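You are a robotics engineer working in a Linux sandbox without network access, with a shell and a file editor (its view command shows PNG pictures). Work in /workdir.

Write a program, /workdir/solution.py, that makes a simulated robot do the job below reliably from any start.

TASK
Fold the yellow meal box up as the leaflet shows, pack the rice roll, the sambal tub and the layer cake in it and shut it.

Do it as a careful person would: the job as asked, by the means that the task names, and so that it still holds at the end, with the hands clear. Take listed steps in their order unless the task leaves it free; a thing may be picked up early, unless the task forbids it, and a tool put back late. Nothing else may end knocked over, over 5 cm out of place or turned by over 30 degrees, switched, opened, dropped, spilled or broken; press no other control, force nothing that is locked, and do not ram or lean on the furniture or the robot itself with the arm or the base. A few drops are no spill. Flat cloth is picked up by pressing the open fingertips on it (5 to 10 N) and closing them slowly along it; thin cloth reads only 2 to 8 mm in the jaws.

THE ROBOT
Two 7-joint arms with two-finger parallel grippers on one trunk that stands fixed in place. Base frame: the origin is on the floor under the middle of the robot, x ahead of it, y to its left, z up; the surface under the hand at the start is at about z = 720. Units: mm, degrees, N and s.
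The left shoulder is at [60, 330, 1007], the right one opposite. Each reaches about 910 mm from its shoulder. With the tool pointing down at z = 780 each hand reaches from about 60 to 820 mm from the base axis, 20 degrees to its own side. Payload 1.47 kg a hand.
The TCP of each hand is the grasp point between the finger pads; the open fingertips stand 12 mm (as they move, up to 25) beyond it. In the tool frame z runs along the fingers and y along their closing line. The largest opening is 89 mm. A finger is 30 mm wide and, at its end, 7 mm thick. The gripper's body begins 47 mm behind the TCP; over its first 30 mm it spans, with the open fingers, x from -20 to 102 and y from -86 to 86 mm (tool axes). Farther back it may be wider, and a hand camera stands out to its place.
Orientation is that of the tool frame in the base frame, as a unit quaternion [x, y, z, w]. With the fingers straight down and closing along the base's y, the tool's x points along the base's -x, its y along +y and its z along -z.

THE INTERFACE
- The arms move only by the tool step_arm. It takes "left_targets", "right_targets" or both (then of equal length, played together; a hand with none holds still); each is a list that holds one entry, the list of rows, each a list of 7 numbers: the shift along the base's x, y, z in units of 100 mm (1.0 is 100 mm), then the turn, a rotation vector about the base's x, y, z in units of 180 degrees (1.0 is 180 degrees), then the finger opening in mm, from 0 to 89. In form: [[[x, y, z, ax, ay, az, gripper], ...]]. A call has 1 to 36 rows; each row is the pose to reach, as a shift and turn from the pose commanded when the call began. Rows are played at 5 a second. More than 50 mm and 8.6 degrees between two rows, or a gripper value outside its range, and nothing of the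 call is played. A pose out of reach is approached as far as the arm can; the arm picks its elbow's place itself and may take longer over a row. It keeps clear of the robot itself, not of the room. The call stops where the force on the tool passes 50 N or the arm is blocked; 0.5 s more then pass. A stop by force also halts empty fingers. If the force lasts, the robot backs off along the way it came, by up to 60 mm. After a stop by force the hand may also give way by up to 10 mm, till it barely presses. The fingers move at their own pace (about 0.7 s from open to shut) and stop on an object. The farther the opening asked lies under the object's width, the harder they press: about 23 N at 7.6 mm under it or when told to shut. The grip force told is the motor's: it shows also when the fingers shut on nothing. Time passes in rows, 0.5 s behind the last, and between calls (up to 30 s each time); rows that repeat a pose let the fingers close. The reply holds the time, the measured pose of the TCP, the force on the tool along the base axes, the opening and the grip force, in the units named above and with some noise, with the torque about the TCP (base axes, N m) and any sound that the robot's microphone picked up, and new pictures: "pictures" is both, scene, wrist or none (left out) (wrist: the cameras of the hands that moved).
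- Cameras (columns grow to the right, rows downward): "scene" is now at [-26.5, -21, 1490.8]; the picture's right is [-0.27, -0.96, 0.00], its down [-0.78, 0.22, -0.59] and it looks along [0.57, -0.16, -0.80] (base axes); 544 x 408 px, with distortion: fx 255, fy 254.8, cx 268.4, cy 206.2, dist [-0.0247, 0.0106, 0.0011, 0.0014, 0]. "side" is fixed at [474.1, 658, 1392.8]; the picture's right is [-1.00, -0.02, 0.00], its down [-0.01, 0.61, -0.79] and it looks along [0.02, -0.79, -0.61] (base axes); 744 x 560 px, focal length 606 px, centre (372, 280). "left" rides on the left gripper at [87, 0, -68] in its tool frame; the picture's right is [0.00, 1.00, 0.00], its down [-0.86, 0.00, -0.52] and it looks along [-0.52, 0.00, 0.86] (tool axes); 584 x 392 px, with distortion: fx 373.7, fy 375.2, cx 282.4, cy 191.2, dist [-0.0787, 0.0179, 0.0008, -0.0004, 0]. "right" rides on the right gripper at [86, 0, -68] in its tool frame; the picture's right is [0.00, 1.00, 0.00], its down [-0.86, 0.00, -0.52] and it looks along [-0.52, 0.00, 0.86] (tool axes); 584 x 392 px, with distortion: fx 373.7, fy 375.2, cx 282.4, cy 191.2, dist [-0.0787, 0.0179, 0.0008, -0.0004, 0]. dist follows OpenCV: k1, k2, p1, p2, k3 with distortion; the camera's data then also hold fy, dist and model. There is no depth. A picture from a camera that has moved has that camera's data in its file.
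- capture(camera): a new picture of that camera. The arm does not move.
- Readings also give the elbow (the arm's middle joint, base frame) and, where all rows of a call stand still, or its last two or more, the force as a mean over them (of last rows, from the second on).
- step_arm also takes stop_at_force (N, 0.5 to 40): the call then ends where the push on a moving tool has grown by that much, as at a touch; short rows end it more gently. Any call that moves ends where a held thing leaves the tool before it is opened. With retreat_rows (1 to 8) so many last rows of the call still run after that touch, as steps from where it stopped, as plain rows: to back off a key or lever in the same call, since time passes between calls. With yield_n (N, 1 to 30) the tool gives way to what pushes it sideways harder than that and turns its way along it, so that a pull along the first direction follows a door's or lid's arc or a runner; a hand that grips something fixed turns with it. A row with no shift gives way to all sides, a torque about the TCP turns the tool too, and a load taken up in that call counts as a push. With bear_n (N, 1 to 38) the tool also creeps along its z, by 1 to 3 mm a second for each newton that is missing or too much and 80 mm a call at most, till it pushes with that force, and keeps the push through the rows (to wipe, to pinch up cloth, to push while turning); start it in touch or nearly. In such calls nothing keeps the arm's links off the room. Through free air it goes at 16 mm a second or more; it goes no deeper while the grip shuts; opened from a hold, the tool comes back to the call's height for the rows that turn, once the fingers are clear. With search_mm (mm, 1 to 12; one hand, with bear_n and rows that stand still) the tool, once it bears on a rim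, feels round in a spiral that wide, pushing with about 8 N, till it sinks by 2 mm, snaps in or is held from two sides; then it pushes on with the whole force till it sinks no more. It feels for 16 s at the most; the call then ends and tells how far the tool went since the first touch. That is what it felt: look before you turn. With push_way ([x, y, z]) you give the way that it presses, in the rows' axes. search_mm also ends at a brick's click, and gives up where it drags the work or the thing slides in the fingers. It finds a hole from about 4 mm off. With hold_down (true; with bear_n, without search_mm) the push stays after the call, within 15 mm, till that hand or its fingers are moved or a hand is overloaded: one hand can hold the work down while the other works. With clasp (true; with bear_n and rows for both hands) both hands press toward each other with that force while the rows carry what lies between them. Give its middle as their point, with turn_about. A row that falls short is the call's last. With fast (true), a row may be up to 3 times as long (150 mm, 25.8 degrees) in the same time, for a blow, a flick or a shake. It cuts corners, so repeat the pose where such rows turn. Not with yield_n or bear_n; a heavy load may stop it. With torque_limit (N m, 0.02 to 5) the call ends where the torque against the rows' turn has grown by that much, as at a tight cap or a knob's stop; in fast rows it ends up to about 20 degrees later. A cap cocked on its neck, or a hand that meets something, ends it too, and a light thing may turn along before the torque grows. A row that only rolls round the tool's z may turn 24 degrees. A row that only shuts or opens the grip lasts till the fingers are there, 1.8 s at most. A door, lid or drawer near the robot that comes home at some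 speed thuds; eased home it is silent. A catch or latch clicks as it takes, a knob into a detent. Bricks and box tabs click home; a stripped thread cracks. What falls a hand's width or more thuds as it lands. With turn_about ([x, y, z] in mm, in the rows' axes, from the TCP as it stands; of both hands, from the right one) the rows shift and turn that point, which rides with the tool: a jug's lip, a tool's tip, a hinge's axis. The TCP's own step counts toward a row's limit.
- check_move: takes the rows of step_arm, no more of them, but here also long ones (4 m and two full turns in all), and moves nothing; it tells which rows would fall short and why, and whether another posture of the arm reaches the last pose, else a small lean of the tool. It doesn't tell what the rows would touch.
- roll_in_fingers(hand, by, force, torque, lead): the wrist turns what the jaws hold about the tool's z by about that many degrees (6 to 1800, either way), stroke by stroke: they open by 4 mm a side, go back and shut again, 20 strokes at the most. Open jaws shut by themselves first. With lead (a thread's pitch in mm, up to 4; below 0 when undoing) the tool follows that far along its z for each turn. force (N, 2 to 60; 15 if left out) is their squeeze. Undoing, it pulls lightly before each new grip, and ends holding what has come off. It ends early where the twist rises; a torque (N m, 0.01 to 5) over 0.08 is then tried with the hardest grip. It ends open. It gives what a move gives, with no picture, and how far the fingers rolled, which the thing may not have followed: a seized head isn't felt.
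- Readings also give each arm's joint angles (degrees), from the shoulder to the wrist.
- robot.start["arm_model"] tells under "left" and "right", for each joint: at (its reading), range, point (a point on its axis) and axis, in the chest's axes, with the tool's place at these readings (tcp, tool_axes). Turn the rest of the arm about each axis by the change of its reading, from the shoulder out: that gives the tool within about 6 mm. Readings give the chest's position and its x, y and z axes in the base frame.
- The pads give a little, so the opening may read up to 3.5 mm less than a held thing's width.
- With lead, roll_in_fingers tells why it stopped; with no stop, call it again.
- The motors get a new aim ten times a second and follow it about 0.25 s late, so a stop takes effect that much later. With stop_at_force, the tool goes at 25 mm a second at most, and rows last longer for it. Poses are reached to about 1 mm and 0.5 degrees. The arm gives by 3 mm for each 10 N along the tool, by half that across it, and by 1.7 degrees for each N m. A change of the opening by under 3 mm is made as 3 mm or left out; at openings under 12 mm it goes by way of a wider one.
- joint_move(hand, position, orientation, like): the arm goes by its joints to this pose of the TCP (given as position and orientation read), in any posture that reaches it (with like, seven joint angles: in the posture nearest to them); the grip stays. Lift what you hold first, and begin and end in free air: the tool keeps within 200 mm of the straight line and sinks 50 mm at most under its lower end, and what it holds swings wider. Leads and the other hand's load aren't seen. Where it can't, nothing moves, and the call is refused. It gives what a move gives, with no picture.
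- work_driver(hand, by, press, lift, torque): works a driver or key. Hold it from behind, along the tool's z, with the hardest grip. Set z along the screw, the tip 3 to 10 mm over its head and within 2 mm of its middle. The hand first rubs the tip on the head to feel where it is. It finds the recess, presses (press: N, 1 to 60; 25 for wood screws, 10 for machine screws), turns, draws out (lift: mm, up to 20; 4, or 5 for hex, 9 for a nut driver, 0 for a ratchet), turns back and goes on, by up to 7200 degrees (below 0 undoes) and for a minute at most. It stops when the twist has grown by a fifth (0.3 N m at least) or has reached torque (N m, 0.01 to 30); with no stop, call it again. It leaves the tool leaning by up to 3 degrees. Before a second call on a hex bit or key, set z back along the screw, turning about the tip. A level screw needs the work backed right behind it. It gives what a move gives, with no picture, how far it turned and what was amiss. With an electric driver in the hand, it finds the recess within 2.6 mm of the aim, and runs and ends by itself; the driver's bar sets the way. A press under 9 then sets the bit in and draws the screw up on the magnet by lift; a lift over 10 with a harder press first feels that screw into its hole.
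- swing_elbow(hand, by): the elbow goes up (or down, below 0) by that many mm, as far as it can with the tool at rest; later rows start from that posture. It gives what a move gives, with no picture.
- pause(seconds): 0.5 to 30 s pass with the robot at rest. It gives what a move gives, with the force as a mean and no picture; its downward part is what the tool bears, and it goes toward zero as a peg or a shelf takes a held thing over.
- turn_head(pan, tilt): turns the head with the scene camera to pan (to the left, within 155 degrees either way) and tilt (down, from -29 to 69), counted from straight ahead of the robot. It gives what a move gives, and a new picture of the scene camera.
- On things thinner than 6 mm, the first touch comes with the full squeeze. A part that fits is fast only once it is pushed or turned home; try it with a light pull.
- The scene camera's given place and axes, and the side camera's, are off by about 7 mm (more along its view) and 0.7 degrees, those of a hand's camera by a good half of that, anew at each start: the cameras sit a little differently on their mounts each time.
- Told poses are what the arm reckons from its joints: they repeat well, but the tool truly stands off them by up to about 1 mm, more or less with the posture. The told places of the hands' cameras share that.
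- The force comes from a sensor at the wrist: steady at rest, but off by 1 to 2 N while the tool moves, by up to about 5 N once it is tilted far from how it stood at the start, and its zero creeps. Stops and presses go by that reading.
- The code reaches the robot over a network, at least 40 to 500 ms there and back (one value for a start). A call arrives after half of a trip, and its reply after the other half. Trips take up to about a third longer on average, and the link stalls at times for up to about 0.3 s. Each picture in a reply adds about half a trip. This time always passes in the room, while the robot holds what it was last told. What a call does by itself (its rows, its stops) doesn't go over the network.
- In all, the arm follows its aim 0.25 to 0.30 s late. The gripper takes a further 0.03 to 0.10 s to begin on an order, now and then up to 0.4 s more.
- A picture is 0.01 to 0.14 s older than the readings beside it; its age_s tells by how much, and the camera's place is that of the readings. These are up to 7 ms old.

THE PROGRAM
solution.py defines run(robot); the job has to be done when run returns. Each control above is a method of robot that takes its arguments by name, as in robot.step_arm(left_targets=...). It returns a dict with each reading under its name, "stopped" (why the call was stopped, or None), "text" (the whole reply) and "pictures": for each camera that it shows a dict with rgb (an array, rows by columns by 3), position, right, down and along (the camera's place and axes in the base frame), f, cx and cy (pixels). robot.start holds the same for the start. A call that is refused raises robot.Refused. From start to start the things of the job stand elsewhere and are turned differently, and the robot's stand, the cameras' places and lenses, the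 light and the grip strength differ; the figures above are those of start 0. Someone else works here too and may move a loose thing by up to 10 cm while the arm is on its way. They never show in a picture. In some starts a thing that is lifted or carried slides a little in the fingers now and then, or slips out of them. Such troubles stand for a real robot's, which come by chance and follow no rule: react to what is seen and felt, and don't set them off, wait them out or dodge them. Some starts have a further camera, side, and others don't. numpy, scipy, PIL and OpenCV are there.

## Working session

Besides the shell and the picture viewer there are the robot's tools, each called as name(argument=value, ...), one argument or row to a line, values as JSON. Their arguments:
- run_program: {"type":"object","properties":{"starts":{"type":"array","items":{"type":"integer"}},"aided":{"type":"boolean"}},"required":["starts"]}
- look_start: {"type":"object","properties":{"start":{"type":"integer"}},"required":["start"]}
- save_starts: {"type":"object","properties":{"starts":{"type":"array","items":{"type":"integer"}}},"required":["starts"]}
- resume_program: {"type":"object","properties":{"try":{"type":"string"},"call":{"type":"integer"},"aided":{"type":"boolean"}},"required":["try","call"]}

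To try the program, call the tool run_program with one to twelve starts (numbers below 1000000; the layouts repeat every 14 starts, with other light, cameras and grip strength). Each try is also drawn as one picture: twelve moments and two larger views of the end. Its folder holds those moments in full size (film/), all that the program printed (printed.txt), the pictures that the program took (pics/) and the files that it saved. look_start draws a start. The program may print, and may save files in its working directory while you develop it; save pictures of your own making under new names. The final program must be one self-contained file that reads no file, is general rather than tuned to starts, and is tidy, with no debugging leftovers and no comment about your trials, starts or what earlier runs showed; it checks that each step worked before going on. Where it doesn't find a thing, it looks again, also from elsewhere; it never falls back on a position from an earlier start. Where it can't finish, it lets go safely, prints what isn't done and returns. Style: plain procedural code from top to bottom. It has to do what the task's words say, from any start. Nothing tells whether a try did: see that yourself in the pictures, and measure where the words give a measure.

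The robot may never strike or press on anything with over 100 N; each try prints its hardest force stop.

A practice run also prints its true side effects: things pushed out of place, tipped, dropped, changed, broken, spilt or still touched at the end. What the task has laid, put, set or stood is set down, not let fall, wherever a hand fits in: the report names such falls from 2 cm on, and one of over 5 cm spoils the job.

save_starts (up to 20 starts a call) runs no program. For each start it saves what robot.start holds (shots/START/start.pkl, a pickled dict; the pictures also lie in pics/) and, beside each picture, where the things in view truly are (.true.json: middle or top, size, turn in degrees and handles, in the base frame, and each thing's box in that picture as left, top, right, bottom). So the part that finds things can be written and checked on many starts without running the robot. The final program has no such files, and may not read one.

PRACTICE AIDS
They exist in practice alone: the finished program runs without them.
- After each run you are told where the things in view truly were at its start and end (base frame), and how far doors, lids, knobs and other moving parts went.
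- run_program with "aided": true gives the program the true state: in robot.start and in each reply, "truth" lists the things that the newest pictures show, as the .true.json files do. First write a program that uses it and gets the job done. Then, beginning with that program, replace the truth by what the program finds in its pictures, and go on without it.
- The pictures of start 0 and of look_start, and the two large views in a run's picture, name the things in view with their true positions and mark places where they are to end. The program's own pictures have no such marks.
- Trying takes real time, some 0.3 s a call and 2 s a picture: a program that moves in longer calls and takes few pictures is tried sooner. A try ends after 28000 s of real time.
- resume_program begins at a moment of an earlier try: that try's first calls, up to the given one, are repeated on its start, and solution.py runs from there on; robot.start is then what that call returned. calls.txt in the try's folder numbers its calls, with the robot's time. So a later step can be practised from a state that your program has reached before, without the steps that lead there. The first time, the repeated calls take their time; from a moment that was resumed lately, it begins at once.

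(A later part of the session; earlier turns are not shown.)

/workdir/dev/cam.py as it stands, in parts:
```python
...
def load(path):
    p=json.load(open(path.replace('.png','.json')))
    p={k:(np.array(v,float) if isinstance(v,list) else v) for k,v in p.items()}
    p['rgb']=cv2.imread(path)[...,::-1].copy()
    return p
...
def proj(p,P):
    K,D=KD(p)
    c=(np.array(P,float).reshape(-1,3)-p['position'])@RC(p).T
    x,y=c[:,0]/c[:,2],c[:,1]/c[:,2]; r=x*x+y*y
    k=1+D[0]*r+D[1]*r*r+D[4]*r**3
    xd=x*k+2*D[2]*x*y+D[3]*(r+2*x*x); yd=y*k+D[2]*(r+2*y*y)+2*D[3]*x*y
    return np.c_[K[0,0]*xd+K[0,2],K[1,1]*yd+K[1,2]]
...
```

View /workdir/pics/rect015.png

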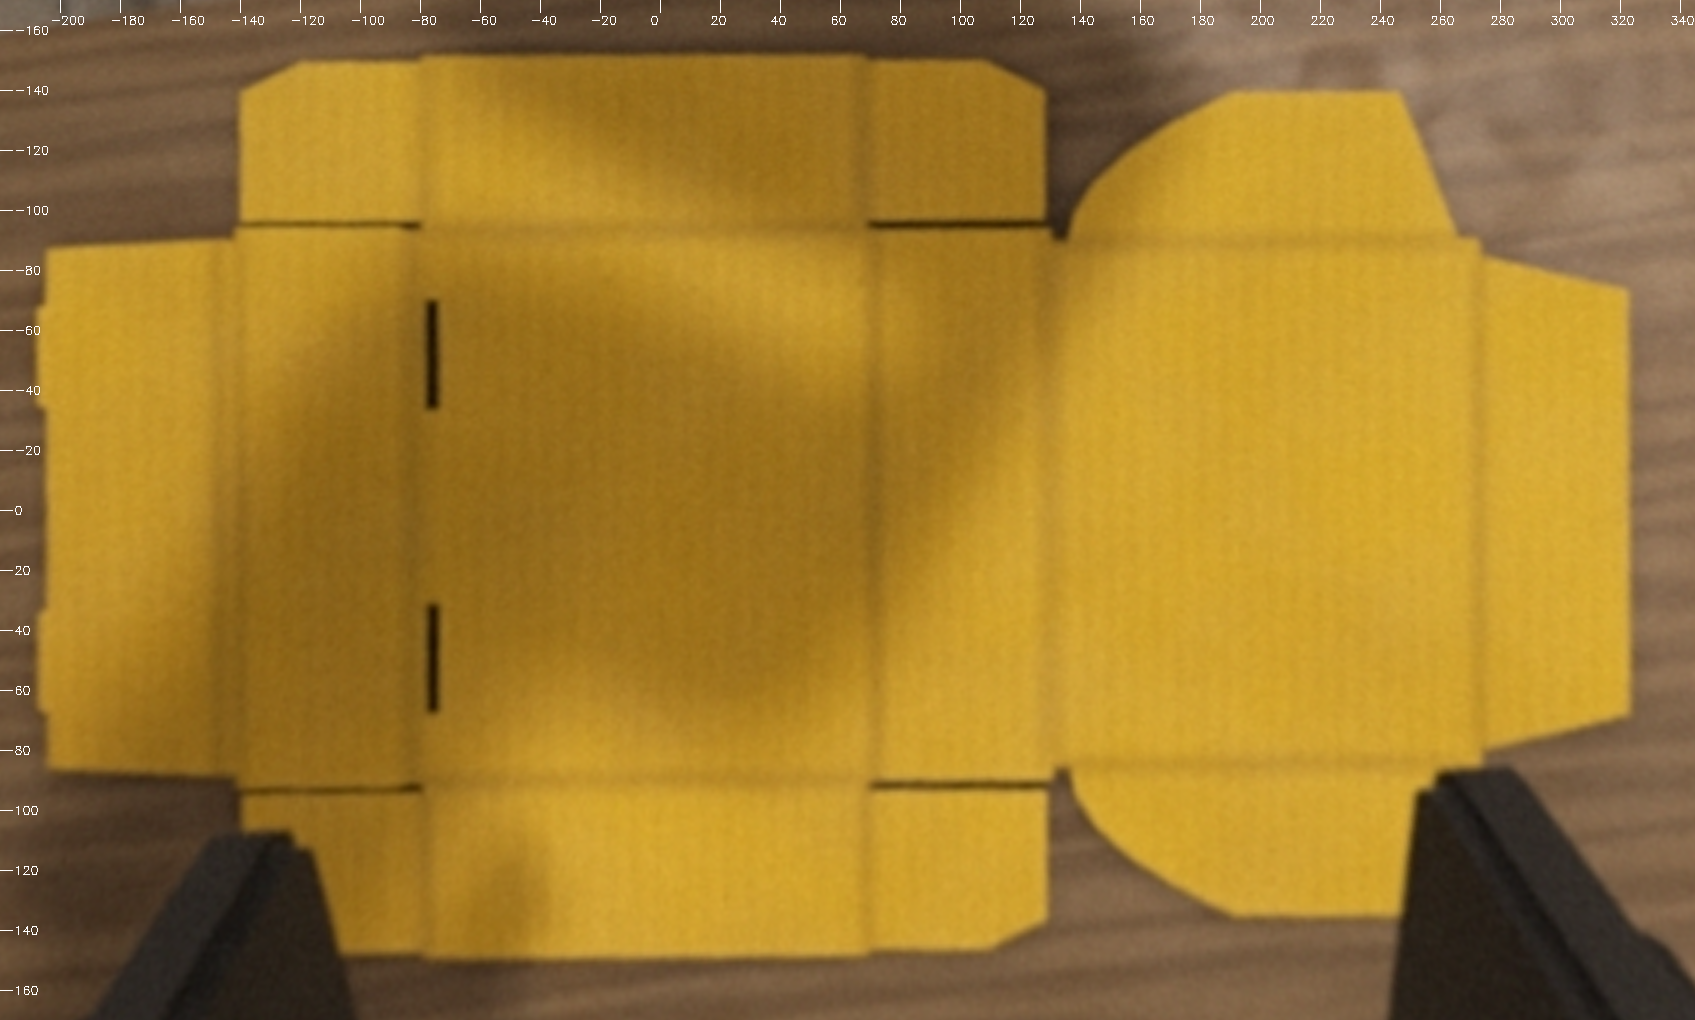

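```bash
cd /workdir
cat > dev/base.py <<'E'
import numpy as np, cv2, json
from scipy.spatial.transform import Rotation as Rot
DOWN=np.array([[-1.,0,0],[0,1,0],[0,0,-1]])
CMD={}; S={}
HANDS=('left','right')
def V(*a): return np.array(a,float)
def rot(ax,deg):
    a=np.array({'x':[1,0,0],'y':[0,1,0],'z':[0,0,1]}[ax] if isinstance(ax,str) else ax,float)
    return Rot.from_rotvec(a/np.linalg.norm(a)*np.radians(deg)).as_matrix()
def tip(g): return 12+np.sqrt(55**2-(35.465-(88.9-g)/2)**2)-42.04
def meas(h,r=None):
    r=r or S['r']
    return np.array(r[h+'_position'],float),Rot.from_quat(r[h+'_orientation']).as_matrix()
def note(r):
    S['r']=r
    for t in (r.get('truth') or []) if not isinstance(r.get('truth'),dict) else r['truth'].get('things',[]):
        S['T'][t['name'].replace('yellow meal box','').strip() or 'box']=t
    return r
def init(robot):
    S['robot']=robot; S['T']={}; note(robot.start)
    for h in HANDS: CMD[h]=[*meas(h),min(89,robot.start[h+'_grip_width'])]
def sync(h): CMD[h][:2]=meas(h)
def line(a,b,mm=40,deg=8,n=1):
    rv=Rot.from_matrix(b[1]@a[1].T).as_rotvec()
    n=int(max(n,np.ceil(np.linalg.norm(b[0]-a[0])/mm),np.ceil(np.degrees(np.linalg.norm(rv))/deg)))
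    return [(a[0]+(b[0]-a[0])*t,Rot.from_rotvec(rv*t).as_matrix()@a[1],b[2]) for t in np.arange(1,n+1)/n]
def dense(h,way,mm=40,deg=8):
    out=[];a=CMD[h]
    for b in way: out+=line(a,b,mm,deg);a=b
    return out
def play(paths,**kw):
    n=max(len(p) for p in paths.values())
    paths={h:list(p)+[p[-1]]*(n-len(p)) for h,p in paths.items()}
    for i in range(0,n,36):
        a={}
        for h,P in paths.items():
            p0,R0,_=CMD[h]
            a[h+'_targets']=[[[float(x) for x in (*(p-p0)/100,*Rot.from_matrix(R@R0.T).as_rotvec()/np.pi,g)] for p,R,g in P[i:i+36]]]
        r=note(S['robot'].step_arm(**a,**kw))
        for h,P in paths.items(): CMD[h]=list(P[i:i+36][-1])
        short='out of reach' in r['text']
        if r['stopped'] or short or 'bear_n' in kw:
            if short or (r['stopped'] and 'stop_at_force' not in kw): print('!!',r['stopped'],[l for l in r['text'].split('\n') if 'reach' in l])
            for h in paths: sync(h)
            if r['stopped'] or short: break
    return r
def go(h,*way,mm=40,deg=8,**kw): return play({h:dense(h,way,mm,deg)},**kw)
def go2(wl,wr,mm=40,deg=8,**kw): return play({'left':dense('left',wl,mm,deg),'right':dense('right',wr,mm,deg)},**kw)
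def rel(h,d,g=None,**kw): return go(h,(CMD[h][0]+V(*d),CMD[h][1],CMD[h][2] if g is None else g),**kw)
def grip(h,g,**kw): return play({h:[(CMD[h][0],CMD[h][1],g)]},**kw)
def cap(c):
    r=S['robot'].capture(camera=c); old=S['r']; note(r); S['r']={**old,**r}; return r['pictures'][c]
def pause(s=.5): return note(S['robot'].pause(seconds=s))
def F(h): return np.array(S['r'][h+'_ft_force'])
def boxframe():
    b=S['T']['box']; S['c']=V(*b['centre'][:2],720); S['B']=rot('z',b['yaw'])
    for n in ('lid','inner wall','back wall'):
        t=S['T'].get(n)
        if t and abs(t['now'])<1 and abs(S['T'].get('back wall',t)['now'])<1 and n!='inner wall':
            d=V(*t['centre'])-S['c']; S['B']=rot('z',np.degrees(np.arctan2(-d[0],d[1]))); break
def W(p): return S['c']+S['B']@V(*p)
def Bx(p): return S['B'].T@(V(*p)-S['c'])
def pose(p,R,g,y=0,x=0):
    """box-frame pose that puts the finger-end point (x,y in tool) at p"""
    Rw=S['B']@R
    return (W(p)-Rw@V(x,y,tip(g)),Rw,g)
def tipb(h,y=0,x=0):
    p,R=meas(h); return Bx(p+R@V(x,y,tip(S['r'][h+'_grip_width'])))
def ang():
    ab={'left side':'Ls','right side':'Rs','left front ear':'Lfe','right front ear':'Rfe','left back ear':'Lbe','right back ear':'Rbe','front wall':'F','wall top':'T','inner wall':'I','back wall':'B','lid':'Lid','left lid wing':'Lw','right lid wing':'Rw','lid flap':'Fl'}
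    b=S['T']['box']
    return ' '.join(f"{v}={S['T'][k]['now']:.0f}" for k,v in ab.items() if k in S['T'] and abs(S['T'][k]['now'])>.5)+f" box={np.round(Bx(b['centre'])).astype(int).tolist()},{b['yaw']:.0f},{b['tilt']}"
def log(tag,*hs):
    s=tag
    for h in hs: s+=f" {h[0]}:{np.round(tipb(h),1).tolist()} F{np.round(S['B'].T@F(h),1).tolist()} g{S['r'][h+'_grip_width']}"
    snd=[l for l in S['r']['text'].split('\n') if 'sound' in l or 'heard' in l]
    print(s,ang(),*snd)
E
cat > dev/e1.py <<'E'
def run(robot):
    init(robot); boxframe()
    print(type(robot.start['truth']))
    go('right',(V(400,-330,950),DOWN,89))
    for g in (89,60,30,0):
        go('left',(V(400,230,725+tip(g)+5),DOWN,g)); pause(1)
        a=meas('left')[0]-CMD['left'][0]
        r=rel('left',(0,0,-15),stop_at_force=3)
        p=meas('left')[0]; f=F('left'); pause(1)
        print(g,a.round(2),r['stopped'],p,f,meas('left')[0],F('left'),S['r']['left_grip_width'],'table',meas('left')[0][2]-tip(g))
        rel('left',(0,0,20))
    # look at left gripper with right camera
    R=rot('z',70)@rot('y',-59)@DOWN
    go('left',(V(480,80,930),DOWN,0))
    c=V(480,80,950)-rot('z',70)@V(200,0,0)
    go('right',(c-R@V(87,0,-68),R,89))
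    for yaw,g in ((70,0),(70,89),(160,0),(70,40)):
        go('left',(V(480,80,930),rot('z',yaw-180)@DOWN,g)); pause(1)
        cap('right')
        print(S['r']['left_position'],S['r']['left_orientation'])
    cap('side')
E
cat dev/base.py dev/e1.py > solution.py
```

```text
(no output)
```

run_program(
  starts=[3],
  aided=true,
)

```text
start 3: the program ran to its end; ended at 59 s after 36 calls; force stops 0; side effects: none; picture: runs/003_start3/film.png
truly, at the start (base frame, mm): yellow meal box middle [544.0, -16.0, 721.0], turned 5.0 degrees; rice roll middle [539.0, -304.0, 738.0], turned 25.0 degrees; yellow meal box inside top [544.0, -14.0, 723.0], turned 5.0 degrees; sambal tub middle [571.0, -372.0, 738.0], turned 25.0 degrees; layer cake middle [603.0, -440.0, 738.0], turned 25.0 degrees; yellow meal box left side middle [424.0, -26.0, 721.0], turned to -0.0 degrees (shut 90.0, open 0.0); yellow meal box back wall middle [535.0, 89.0, 721.0], turned to -0.0 degrees (shut 90.0, open 0.0); yellow meal box front wall middle [553.0, -122.0, 721.0], turned to -0.0 degrees (shut 90.0, open 0.0); yellow meal box left back ear middle [416.0, 76.0, 721.0], turned to 0.0 degrees (shut 90.0, open 0.0); yellow meal box left front ear middle [433.0, -129.0, 721.0], turned to -0.0 degrees (shut 90.0, open 0.0); yellow meal box wall top middle [556.0, -154.0, 721.0], turned to -0.0 degrees (shut 90.0, open 0.0); yellow meal box right side middle [665.0, -6.0, 721.0], turned to -0.0 degrees (shut 90.0, open 0.0); yellow meal box inner wall middle [559.0, -186.0, 721.0], turned to -0.0 degrees (shut 90.0, open 0.0); yellow meal box right back ear middle [656.0, 96.0, 721.0], turned to 0.0 degrees (shut 90.0, open 0.0); yellow meal box right front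 ear middle [673.0, -108.0, 721.0], turned to -0.0 degrees (shut 90.0, open 0.0); yellow meal box lid middle [527.0, 189.0, 721.0], turned to 0.0 degrees (shut 90.0, open 0.0)
truly, at the end (base frame, mm): yellow meal box middle [545.0, -17.0, 722.0], turned 5.0 degrees; rice roll middle [539.0, -304.0, 738.0], turned 25.0 degrees; yellow meal box inside top [545.0, -15.0, 723.0], turned 5.0 degrees; sambal tub middle [571.0, -372.0, 738.0], turned 25.0 degrees; layer cake middle [603.0, -440.0, 738.0], turned 25.0 degrees; yellow meal box back wall middle [536.0, 89.0, 722.0], turned to 0.0 degrees (shut 90.0, open 0.0); yellow meal box left back ear middle [416.0, 76.0, 722.0], turned to 0.0 degrees (shut 90.0, open 0.0); yellow meal box left side middle [425.0, -27.0, 722.0], turned to 0.0 degrees (shut 90.0, open 0.0); yellow meal box left lid wing middle [419.0, 183.0, 722.0], turned to -0.0 degrees (shut 90.0, open 0.0); yellow meal box lid middle [528.0, 189.0, 722.0], turned to -0.0 degrees (shut 90.0, open 0.0); yellow meal box right back ear middle [657.0, 95.0, 722.0], turned to 0.0 degrees (shut 90.0, open 0.0); yellow meal box right lid wing middle [637.0, 201.0, 722.0], turned to 0.0 degrees (shut 90.0, open 0.0); yellow meal box left front ear middle [433.0, -129.0, 722.0], turned to 0.0 degrees (shut 90.0, open 0.0); yellow meal box right side middle [665.0, -7.0, 721.0], turned to -0.0 degrees (shut 90.0, open 0.0); yellow meal box lid flap middle [520.0, 284.0, 722.0], turned to 0.0 degrees (shut 90.0, open 0.0); yellow meal box front wall middle [554.0, -122.0, 722.0], turned to 0.0 degrees (shut 90.0, open 0.0)
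truly, parts that move: yellow meal box left side turns from 90 (shut) to 0 (open) degrees: -0 at the start, -0 to -0 on the way, 0 at the end; yellow meal box back wall turns from 90 (shut) to 0 (open) degrees: -0 at the start, -0 to -0 on the way, 0 at the end; yellow meal box front wall turns from 90 (shut) to 0 (open) degrees: -0 at the start, -0 to -0 on the way, 0 at the end; yellow meal box left back ear turns from 90 (shut) to 0 (open) degrees: 0 at the start, 0 to 0 on the way, 0 at the end; yellow meal box left front ear turns from 90 (shut) to 0 (open) degrees: -0 at the start, -0 to -0 on the way, 0 at the end; yellow meal box wall top turns from 90 (shut) to 0 (open) degrees: -0 at the start, -0 to -0 on the way, -0 at the end; yellow meal box right side turns from 90 (shut) to 0 (open) degrees: -0 at the start, -0 to -0 on the way, -0 at the end; yellow meal box inner wall turns from 90 (shut) to 0 (open) degrees: -0 at the start, -0 to -0 on the way, -0 at the end
<class 'list'>
89 [-0.1  -0.5   0.04] stopped in row 1 (left hand): the force on the tool changed by as much as was asked; the commanded pose now lies on the row's line, as far along as the tool got [400.1 230.1 735. ] [ 0.6 -0.1  1.2] [400.1 230.  735. ] [0.3 0.4 0.9] 88.8 table 723.0437528462363
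60 [-0.4  -0.4   0.11] stopped in row 1 (left hand): the force on the tool changed by as much as was asked; the commanded pose now lies on the row's line, as far along as the tool got [400.  229.5 744. ] [-0.6  0.3  2.4] [400.  229.5 744. ] [0.  0.1 1.5] 60.1 table 723.2131392372104
30 [-0.5   0.3   0.37] stopped in row 1 (left hand): the force on the tool changed by as much as was asked; the commanded pose now lies on the row's line, as far along as the tool got [400.1 230.2 747.7] [0.1 0.5 1.3] [400.  230.  747.7] [0.5 0.2 1.4] 30.0 table 723.0699005396917
0 [-0.4  -0.2  -0.32] stopped in row 1 (left hand): the force on the tool changed by as much as was asked; the commanded pose now lies on the row's line, as far along as the tool got [399.4 229.7 747.1] [-0.2  0.   1. ] [399.4 229.7 747.1] [ 0.2 -0.1  0.7] 0.0 table 722.8788741823394
!! None ['left hand out of reach, approached as far as the arm can: row 10 (row 10: joint 7 at its end (1 is at the shoulder); short by 0.0 mm and 3.0 degrees)']
[480.4, 80.8, 929.8] [0.611, 0.792, 0.0, -0.001]
!! None ['left hand out of reach, approached as far as the arm can: row 1 (row 1: joint 7 at its end (1 is at the shoulder); short by 0.0 mm and 7.0 degrees)']
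[480.4, 80.9, 929.8] [0.611, 0.792, 0.0, -0.001]
[480.1, 79.8, 929.9] [0.175, 0.985, -0.003, -0.001]
!! None ['left hand out of reach, approached as far as the arm can: row 8 (row 8: joint 7 at its end (1 is at the shoulder); short by 2.0 mm and 4.0 degrees)']
[478.1, 79.1, 929.6] [0.616, 0.788, -0.003, -0.001]
```

```bash
cd /workdir && ls runs/003_start3/pics | grep png; cat > dev/m.py <<'E'
#!/usr/bin/env python3
"""m.py run [cols] [scale] [filter] : montage of a run's pictures -> pics/m.png"""
import sys,glob,cv2,numpy as np,os
run=sys.argv[1]
d=sorted(glob.glob('runs/*'))[-1] if run=='last' else glob.glob(f'runs/{int(run):03d}_*')[0]
cols=int(sys.argv[2]) if len(sys.argv)>2 else 3
sc=float(sys.argv[3]) if len(sys.argv)>3 else 1
flt=sys.argv[4] if len(sys.argv)>4 else ''
fs=[f for f in sorted(glob.glob(d+'/pics/*.png')) if not os.path.basename(f).startswith('000')]
if ':' in flt: a,b=flt.split(':'); fs=fs[int(a) if a else None:int(b) if b else None]
elif ',' in flt: fs=[fs[int(i)] for i in flt.split(',') if i]
else: fs=[f for f in fs if flt in os.path.basename(f)]
ims=[]
for f in fs:
    im=cv2.imread(f)
    if 'side' in f:
        sys.path.insert(0,'dev'); from cam import load,proj
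        p=load(f); c=[float(x) for x in os.environ.get('C','520,0,760').split(',')]
        u,v=proj(p,c)[0]; w=int(os.environ.get('W',360)); h=int(w*392/584)
        im=cv2.getRectSubPix(im,(w,h),(float(u),float(v)))
    im=cv2.resize(im,(int(584*sc),int(392*sc)),interpolation=cv2.INTER_CUBIC if sc>=1 or 'side' in f else cv2.INTER_AREA)
    cv2.putText(im,os.path.basename(f)[:-4],(3,14),0,.5,(0,0,255),1); ims.append(im)
while len(ims)%cols: ims.append(ims[0]*0)
cv2.imwrite('pics/m.png',np.vstack([np.hstack(ims[i:i+cols]) for i in range(0,len(ims),cols)]))
print(d,len(fs))
E
C=480,80,950 python3 dev/m.py last 3 1
```

```text
000_left.png
000_right.png
000_scene.png
000_side.png
033_right.png
037_right.png
040_right.png
044_right.png
045_side.png
runs/003_start3 5
```

View /workdir/pics/m.png

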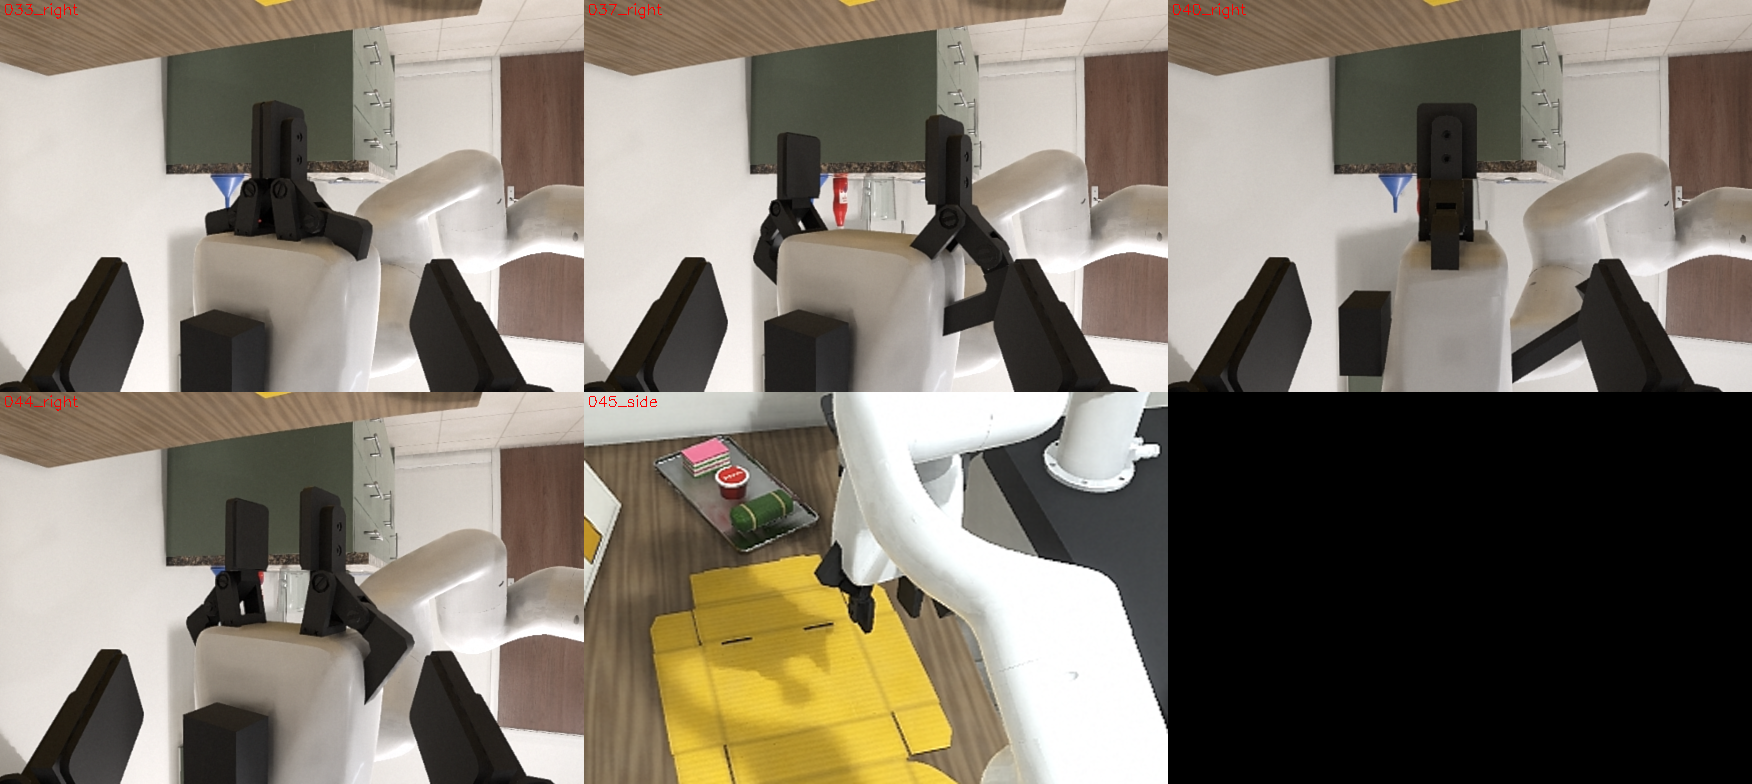

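```bash
cd /workdir && cat >> dev/base.py <<'E'
def yawto(h,p,a0,a1,g,z=None):
    """go to world p turning the vertical tool from world yaw a0 to a1"""
    n=int(max(1,np.ceil(abs(a1-a0)/20),np.ceil(np.linalg.norm(p-CMD[h][0])/45)))
    p0=CMD[h][0]
    return [(p0+(p-p0)*t,rot('z',a0+(a1-a0)*t)@DOWN,g) for t in np.arange(1,n+1)/n]
def Z(a): return rot('z',a)@DOWN
E
cat > dev/e2.py <<'E'
def run(robot):
    init(robot); boxframe(); by=S['T']['box']['yaw']
    go2(yawto('left',V(350,250,900),0,90+by,89),yawto('right',V(560,-200,900),0,-180+by,0))
    go('right',pose((60,-30,60),Z(-180),0),pose((60,-30,8),Z(-180),0))
    play({'right':[CMD['right']]*3},bear_n=15,hold_down=True); log('hold','right')
    # left: yaw 90: tool y -> -X ; outer finger is +y
    R=rot('y',-4)@Z(90)
    g=80
    print(R@V(0,1,0))
    go('left',pose((-158,30,80),R,g,y=g/2),pose((-158,30,5),R,g,y=g/2)); 
    go('left',pose((-158,30,-3),R,g,y=g/2),stop_at_force=2); pause(); print(tipb('left',g/2),F('left'))
    rel('left',(0,0,.6)); pause(); print(tipb('left',g/2),F('left'))
    r=rel('left',S['B']@V(14,0,0),stop_at_force=3); pause(); print(r['stopped'],tipb('left',g/2),F('left'))
    p0=Bx(CMD['left'][0]+CMD['left'][1]@V(0,g/2,tip(g)))
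    Rr=-91.5-p0[0]; print('R',Rr)
    for a in (5,10,20,30,45,60,75,90):
        go('left',pose((-91.5-Rr*np.cos(np.radians(a)),30,p0[2]+Rr*np.sin(np.radians(a))*(1 if a<40 else .85)),R,g,y=g/2),mm=4); pause()
        print(a,tipb('left',g/2).round(1),(S['B'].T@F('left')).round(1),ang())
    cap('side')
    go('left',pose((-160,30,50),R,g,y=g/2),mm=10); pause(); log('released','left')
    pause(10); log('10s')
    cap('side')
E
cat dev/base.py dev/e2.py > solution.py
```

```text
(no output)
```

run_program(
  starts=[3],
  aided=true,
)

```text
start 3: the program ran to its end; ended at 59 s after 31 calls; force stops 2, the hardest at 245 N; side effects: meal tray was pushed out of place; pressed on wally+ with the arm or base; picture: runs/004_start3/film.png
truly, at the start (base frame, mm): yellow meal box middle [544.0, -16.0, 721.0], turned 5.0 degrees; rice roll middle [539.0, -304.0, 738.0], turned 25.0 degrees; yellow meal box inside top [544.0, -14.0, 723.0], turned 5.0 degrees; sambal tub middle [571.0, -372.0, 738.0], turned 25.0 degrees; layer cake middle [603.0, -440.0, 738.0], turned 25.0 degrees; yellow meal box left side middle [424.0, -26.0, 721.0], turned to -0.0 degrees (shut 90.0, open 0.0); yellow meal box back wall middle [535.0, 89.0, 721.0], turned to -0.0 degrees (shut 90.0, open 0.0); yellow meal box front wall middle [553.0, -122.0, 721.0], turned to -0.0 degrees (shut 90.0, open 0.0); yellow meal box left back ear middle [416.0, 76.0, 721.0], turned to 0.0 degrees (shut 90.0, open 0.0); yellow meal box left front ear middle [433.0, -129.0, 721.0], turned to -0.0 degrees (shut 90.0, open 0.0); yellow meal box wall top middle [556.0, -154.0, 721.0], turned to -0.0 degrees (shut 90.0, open 0.0); yellow meal box right side middle [665.0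, -6.0, 721.0], turned to -0.0 degrees (shut 90.0, open 0.0); yellow meal box inner wall middle [559.0, -186.0, 721.0], turned to -0.0 degrees (shut 90.0, open 0.0); yellow meal box right back ear middle [656.0, 96.0, 721.0], turned to 0.0 degrees (shut 90.0, open 0.0); yellow meal box right front ear middle [673.0, -108.0, 721.0], turned to -0.0 degrees (shut 90.0, open 0.0); yellow meal box lid middle [527.0, 189.0, 721.0], turned to 0.0 degrees (shut 90.0, open 0.0)
truly, at the end (base frame, mm): yellow meal box middle [490.0, 219.0, 722.0], turned -7.0 degrees; rice roll middle [566.0, -130.0, 738.0], turned -115.0 degrees; yellow meal box inside top [490.0, 220.0, 723.0], turned -7.0 degrees; sambal tub middle [459.0, -112.0, 745.0], turned -5.0 degrees; yellow meal box wall top middle [472.0, 82.0, 722.0], turned to 0.0 degrees (shut 90.0, open 0.0); yellow meal box inner wall middle [468.0, 50.0, 722.0], turned to -0.0 degrees (shut 90.0, open 0.0); yellow meal box front wall middle [476.0, 114.0, 722.0], turned to -0.0 degrees (shut 90.0, open 0.0); yellow meal box left front ear middle [357.0, 132.0, 722.0], turned to 0.0 degrees (shut 90.0, open 0.0); yellow meal box right front ear middle [596.0, 101.0, 722.0], turned to 0.0 degrees (shut 90.0, open 0.0); yellow meal box left side middle [370.0, 234.0, 722.0], turned to 0.0 degrees (shut 90.0, open 0.0); yellow meal box right side middle [609.0, 203.0, 722.0], turned to 0.0 degrees (shut 90.0, open 0.0); serving tray middle [542.0, -131.0, 725.0], turned 53.0 degrees; yellow meal box back wall middle [503.0, 324.0, 722.0], turned to 0.0 degrees (shut 90.0, open 0.0); yellow meal box left back ear middle [384.0, 336.0, 722.0], turned to 0.0 degrees (shut 90.0, open 0.0); yellow meal box right back ear middle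 [623.0, 305.0, 722.0], turned to 0.0 degrees (shut 90.0, open 0.0); yellow meal box lid middle [516.0, 423.0, 722.0], turned to -0.0 degrees (shut 90.0, open 0.0)
truly, parts that move: yellow meal box left side turns from 90 (shut) to 0 (open) degrees: -0 at the start, -0 to -0 on the way, 0 at the end; yellow meal box back wall turns from 90 (shut) to 0 (open) degrees: -0 at the start, -0 to -0 on the way, 0 at the end; yellow meal box front wall turns from 90 (shut) to 0 (open) degrees: -0 at the start, -0 to -0 on the way, -0 at the end; yellow meal box left back ear turns from 90 (shut) to 0 (open) degrees: 0 at the start, 0 to 0 on the way, 0 at the end; yellow meal box left front ear turns from 90 (shut) to 0 (open) degrees: -0 at the start, -0 to -0 on the way, 0 at the end; yellow meal box wall top turns from 90 (shut) to 0 (open) degrees: -0 at the start, -0 to -0 on the way, 0 at the end; yellow meal box right side turns from 90 (shut) to 0 (open) degrees: -0 at the start, -0 to -0 on the way, 0 at the end; yellow meal box inner wall turns from 90 (shut) to 0 (open) degrees: -0 at the start, -0 to -0 on the way, -0 at the end
0.1, 0.0] g0.0  box=[0, 0, 1],5,0
[-9.97564050e-01  2.22044605e-16 -6.97564737e-02]
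!! stopped in row 2 (right hand): the force on the tool passed its limit at 245 N (the readings are from after the stop); the commanded pose is now the measured one []
[-172.71516931  213.7328768   176.16462504] [0.3 0.2 0.5]
[-172.71516931  213.7328768   176.16462504] [0.3 0.3 0.5]
None [-158.69787372  214.06783147  176.6530321 ] [ 0.4 -0.2  0.4]
R 67.51110637187708
!! stopped in row 30 (right hand): the force on the tool passed its limit at 50 N (the readings are from after the stop) (hand on the other arm); the commanded pose is now the measured one []
5 [-150.1  115.8  174.2] [0.1 1.3 0.6]  box=[-34, 239, 2],-7,0
!! None ['left hand out of reach, approached as far as the arm can: row 10 (row 10: the arm would meet the other arm; short by 3.0 mm and 0.0 degrees)']
10 [-144.8   96.7  175.6] [11.3 30.7 -2.8]  box=[-34, 239, 2],-7,0
!! None ['left hand out of reach, approached as far as the arm can: row 1 (row 1: the arm would meet the other arm; short by 4.0 mm and 0.0 degrees)']
20 [-144.8   96.7  175.6] [11.1 30.6 -2.6]  box=[-34, 239, 2],-7,0
!! None ['left hand out of reach, approached as far as the arm can: row 1 (row 1: the arm would meet the other arm; short by 4.0 mm and 0.0 degrees)']
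30 [-144.8   96.7  175.7] [11.1 30.6 -2.7]  box=[-34, 239, 2],-7,0
!! None ['left hand out of reach, approached as far as the arm can: row 1 (row 1: the arm would meet the other arm; short by 4.0 mm and 0.0 degrees)']
45 [-144.8   96.7  175.7] [11.2 30.6 -2.6]  box=[-34, 239, 2],-7,0
!! None ['left hand out of reach, approached as far as the arm can: row 1 (row 1: the arm would meet the other arm; short by 4.0 mm and 0.0 degrees)']
60 [-144.8   96.7  175.7] [11.1 30.6 -2.6]  box=[-34, 239, 2],-7,0
!! None ['left hand out of reach, approached as far as the arm can: row 1 (row 1: the arm would meet the other arm; short by 3.0 mm and 0.0 degrees)']
75 [-144.8   96.7  175.7] [11.2 30.6 -2.7]  box=[-34, 239, 2],-7,0
!! None ['left hand out of reach, approached as far as the arm can: row 1 (row 1: the arm would meet the other arm; short by 4.0 mm and 0.0 degrees)']
90 [-144.8   96.7  175.7] [11.2 30.6 -2.6]  box=[-34, 239, 2],-7,0
!! None ['left hand out of reach, approached as far as the arm can: row 1 (row 1: the arm would meet the other arm; short by 10.0 mm and 0.0 degrees)']
released l:[-104.8, 98.4, 177.2] F[11.2, 30.6, -2.7] g82.0  box=[-34, 239, 2],-7,0
10s  box=[-34, 239, 2],-7,0
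```

```bash
cd /workdir && head -5 runs/004_start3/printed.txt; head -8 runs/004_start3/calls.txt
```

```text
!! None ['right hand out of reach, approached as far as the arm can: row 10 (row 10: joint 7 at its end (1 is at the shoulder); short by 8.0 mm and 5.0 degrees)']
!! None ['right hand out of reach, approached as far as the arm can: row 1 (row 1: joint 7 at its end (1 is at the shoulder); short by 25.0 mm and 8.0 degrees)']
!! None ["right hand out of reach, approached as far as the arm can: row 2 (row 2: the arm would meet the robot's body; short by 0.0 mm and 0.0 degrees)"]
hold r:[-116.3, -291.9, 254.0] F[0.1, 0.1, 0.0] g0.0  box=[0, 0, 1],5,0
[-9.97564050e-01  2.22044605e-16 -6.97564737e-02]
1 2.9 s step_arm
2 4.0 s step_arm
3 5.3 s step_arm
4 7.2 s step_arm
5 10.7 s step_arm
6 13.9 s pause
7 15.0 s step_arm
8 16.3 s pause
```

View /workdir/runs/004_start3/film.png

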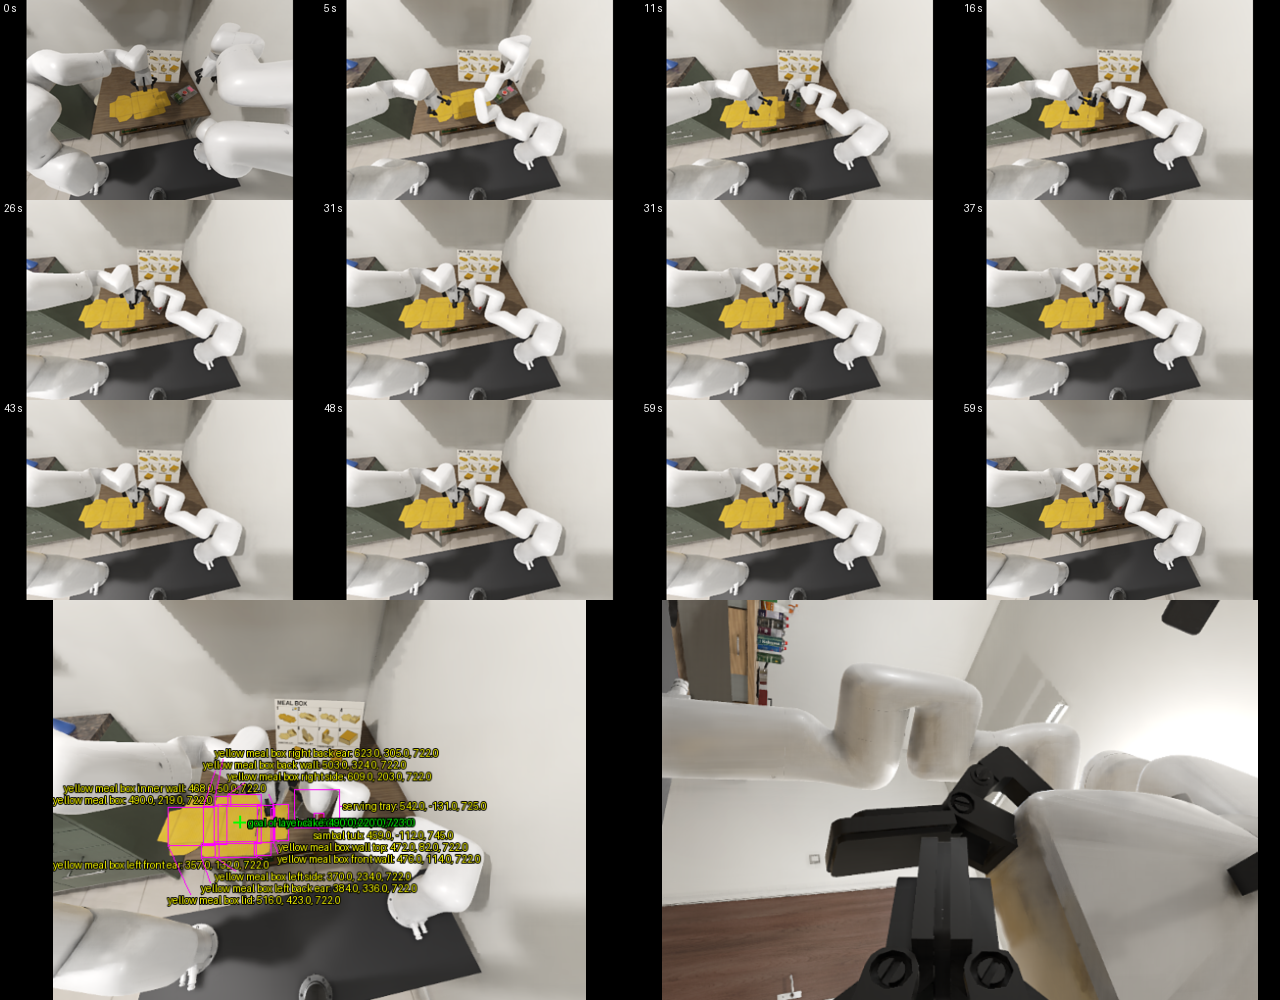

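```bash
cd /workdir && python3 - <<'E'
import pickle,numpy as np
for s in range(14):
    d=pickle.load(open(f'shots/{s}/start.pkl','rb'))
    print(s,d['left_joint angles'],d['right_joint angles'],d['left_orientation'],d['right_orientation'],d['right_elbow'])
E
python3 - <<'E'
import sys; sys.path.insert(0,'/workdir/dev')
from cam import *
# rectified overview of each layout from scene cam
ims=[]
X,Y=np.meshgrid(np.arange(1250,150,-4.),np.arange(650,-850,-4.),indexing='ij')
for s in range(14):
    p=load(f'/workdir/shots/{s}/pics/000_side.png')
    uv=proj(p,np.stack([X,Y,X*0+720],-1)).reshape(X.shape+(2,)).astype(np.float32)
    im=cv2.remap(p['rgb'],uv[...,0],uv[...,1],cv2.INTER_LINEAR)[...,::-1].copy()
    for x in range(200,1250,200):
        for y in range(-800,650,200): cv2.drawMarker(im,((650-y)//4,(1250-x)//4),(0,0,255) if y==0 else (255,0,0),0,5)
    cv2.putText(im,str(s),(3,20),0,.7,(0,0,255),2); ims.append(im)
ims+=[ims[0]*0]
cv2.imwrite('/workdir/pics/m.png',np.vstack([np.hstack(ims[i*5:i*5+5]) for i in range(3)]))
E
```

```text
0 [30.8, 11.5, 11.7, 95.5, -2.4, 73.4, -137.1] [-61.6, -44.1, 36.7, 144.1, 25.5, 75.3, 139.6] [-0.001, 1.0, 0.001, -0.001] [0.0, 1.0, 0.0, 0.0] [5.1, -162.1, 1247.0]
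1 [30.4, 13.7, 12.6, 101.1, -3.3, 65.5, -136.0] [-59.6, -62.8, 38.9, 147.0, 34.0, 89.7, 140.4] [0.0, 1.0, 0.0, 0.0] [0.0, 1.0, 0.0, 0.0] [-34.1, -104.9, 1177.2]
2 [40.2, 16.7, 5.2, 90.4, -1.4, 73.0, -134.2] [-66.2, -21.5, 37.6, 122.2, 12.9, 75.4, 145.7] [-0.002, 1.0, 0.0, -0.001] [-0.004, 1.0, -0.004, -0.001] [62.0, -253.9, 1295.0]
3 [23.9, 17.6, 16.7, 96.7, -5.5, 66.5, -137.9] [-58.0, -36.5, 36.7, 126.5, 20.8, 84.4, 150.8] [0.0, 1.0, 0.0, 0.0] [0.0, 1.0, -0.002, 0.001] [11.8, -194.0, 1268.1]
4 [23.7, 4.1, 12.8, 106.7, -1.0, 69.2, -143.2] [-53.3, -36.7, 31.9, 127.9, 18.5, 84.7, 151.5] [0.001, 1.0, -0.001, 0.001] [0.001, 1.0, 0.0, 0.001] [-0.9, -202.0, 1268.0]
5 [22.1, 3.3, 13.2, 111.5, -0.9, 65.1, -144.4] [-58.2, -34.7, 48.2, 129.7, 26.0, 76.6, 157.8] [0.001, 1.0, 0.0, 0.001] [-0.001, 1.0, 0.001, 0.0] [20.1, -191.8, 1268.1]
6 [15.3, 10.6, 21.4, 95.0, -4.0, 75.0, -142.6] [-67.6, -14.7, 42.0, 117.3, 10.2, 73.9, 150.6] [0.0, 1.0, 0.0, 0.001] [0.0, 1.0, 0.0, 0.001] [77.9, -283.0, 1300.0]
7 [40.5, 31.4, 3.9, 75.4, -2.1, 73.3, -135.7] [-73.1, -18.4, 41.3, 122.2, 12.6, 72.2, 142.8] [0.001, 1.0, 0.0, -0.001] [0.0, 1.0, 0.0, 0.0] [77.0, -266.9, 1298.0]
8 [48.8, 19.6, -2.6, 85.3, 0.9, 75.0, -133.9] [-67.0, -31.1, 39.2, 140.3, 20.7, 66.1, 139.0] [0.0, 1.0, -0.001, 0.0] [-0.003, 1.0, -0.002, -0.001] [44.9, -210.0, 1279.0]
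9 [24.5, 2.9, 11.3, 105.3, -0.6, 71.8, -144.0] [-92.3, -54.6, 63.3, 130.7, 46.8, 83.9, 130.2] [0.0, 1.0, 0.0, 0.0] [-0.004, 1.0, -0.003, 0.001] [116.1, -107.2, 1196.3]
10 [28.2, -1.3, 3.8, 115.3, 0.1, 66.0, -148.1] [-65.5, -37.2, 56.2, 126.5, 30.9, 78.3, 157.6] [0.001, 1.0, 0.0, 0.0] [0.001, 1.0, 0.0, 0.0] [36.0, -172.1, 1258.0]
11 [20.8, 4.9, 16.4, 105.7, -1.5, 69.6, -142.3] [-61.0, -45.0, 31.9, 136.5, 22.1, 84.3, 140.5] [0.0, 1.0, 0.0, 0.0] [0.0, 1.0, 0.0, 0.0] [-1.0, -163.0, 1246.0]
12 [41.5, 20.1, 6.8, 84.6, -2.4, 75.4, -131.6] [-67.7, -23.3, 34.5, 119.7, 13.1, 80.1, 142.2] [0.0, 1.0, 0.0, 0.0] [0.0, 1.0, 0.0, -0.001] [59.2, -248.0, 1293.0]
13 [41.2, 18.7, 5.9, 85.1, -1.9, 76.4, -132.7] [-58.2, -29.3, 21.0, 127.3, 10.4, 80.3, 138.6] [-0.001, 1.0, 0.001, -0.001] [0.0, 1.0, 0.0, 0.002] [23.0, -235.0, 1286.8]
```

View /workdir/pics/m.png

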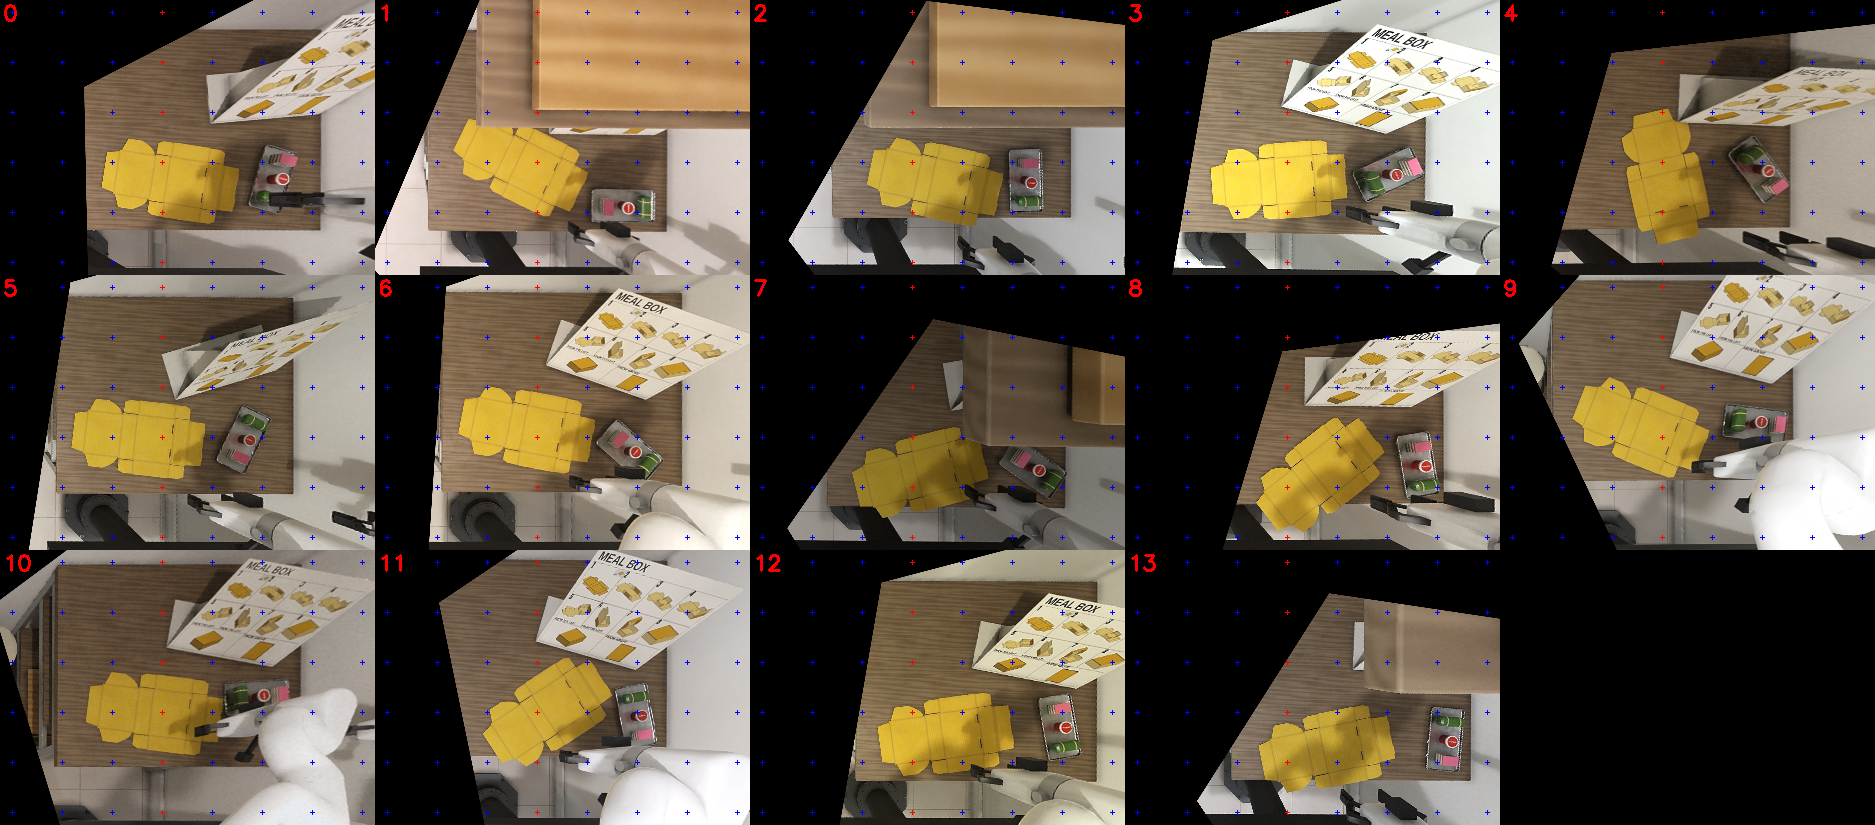

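```bash
cd /workdir
python3 - <<'E'
s=open('/workdir/dev/base.py').read()
s=s.replace("""print('!!',r['stopped'],[l for l in r['text'].split('\\n') if 'reach' in l])""","""raise RuntimeError(('!!',r['stopped'],[l for l in r['text'].split('\\n') if 'reach' in l]))""")
open('/workdir/dev/base.py','w').write(s)
E
sed -i 's/0,-180+by,0/0,180+by,0/; s/Z(-180)/Z(180)/g' dev/e2.py; cat dev/base.py dev/e2.py > solution.py
```

```text
(no output)
```

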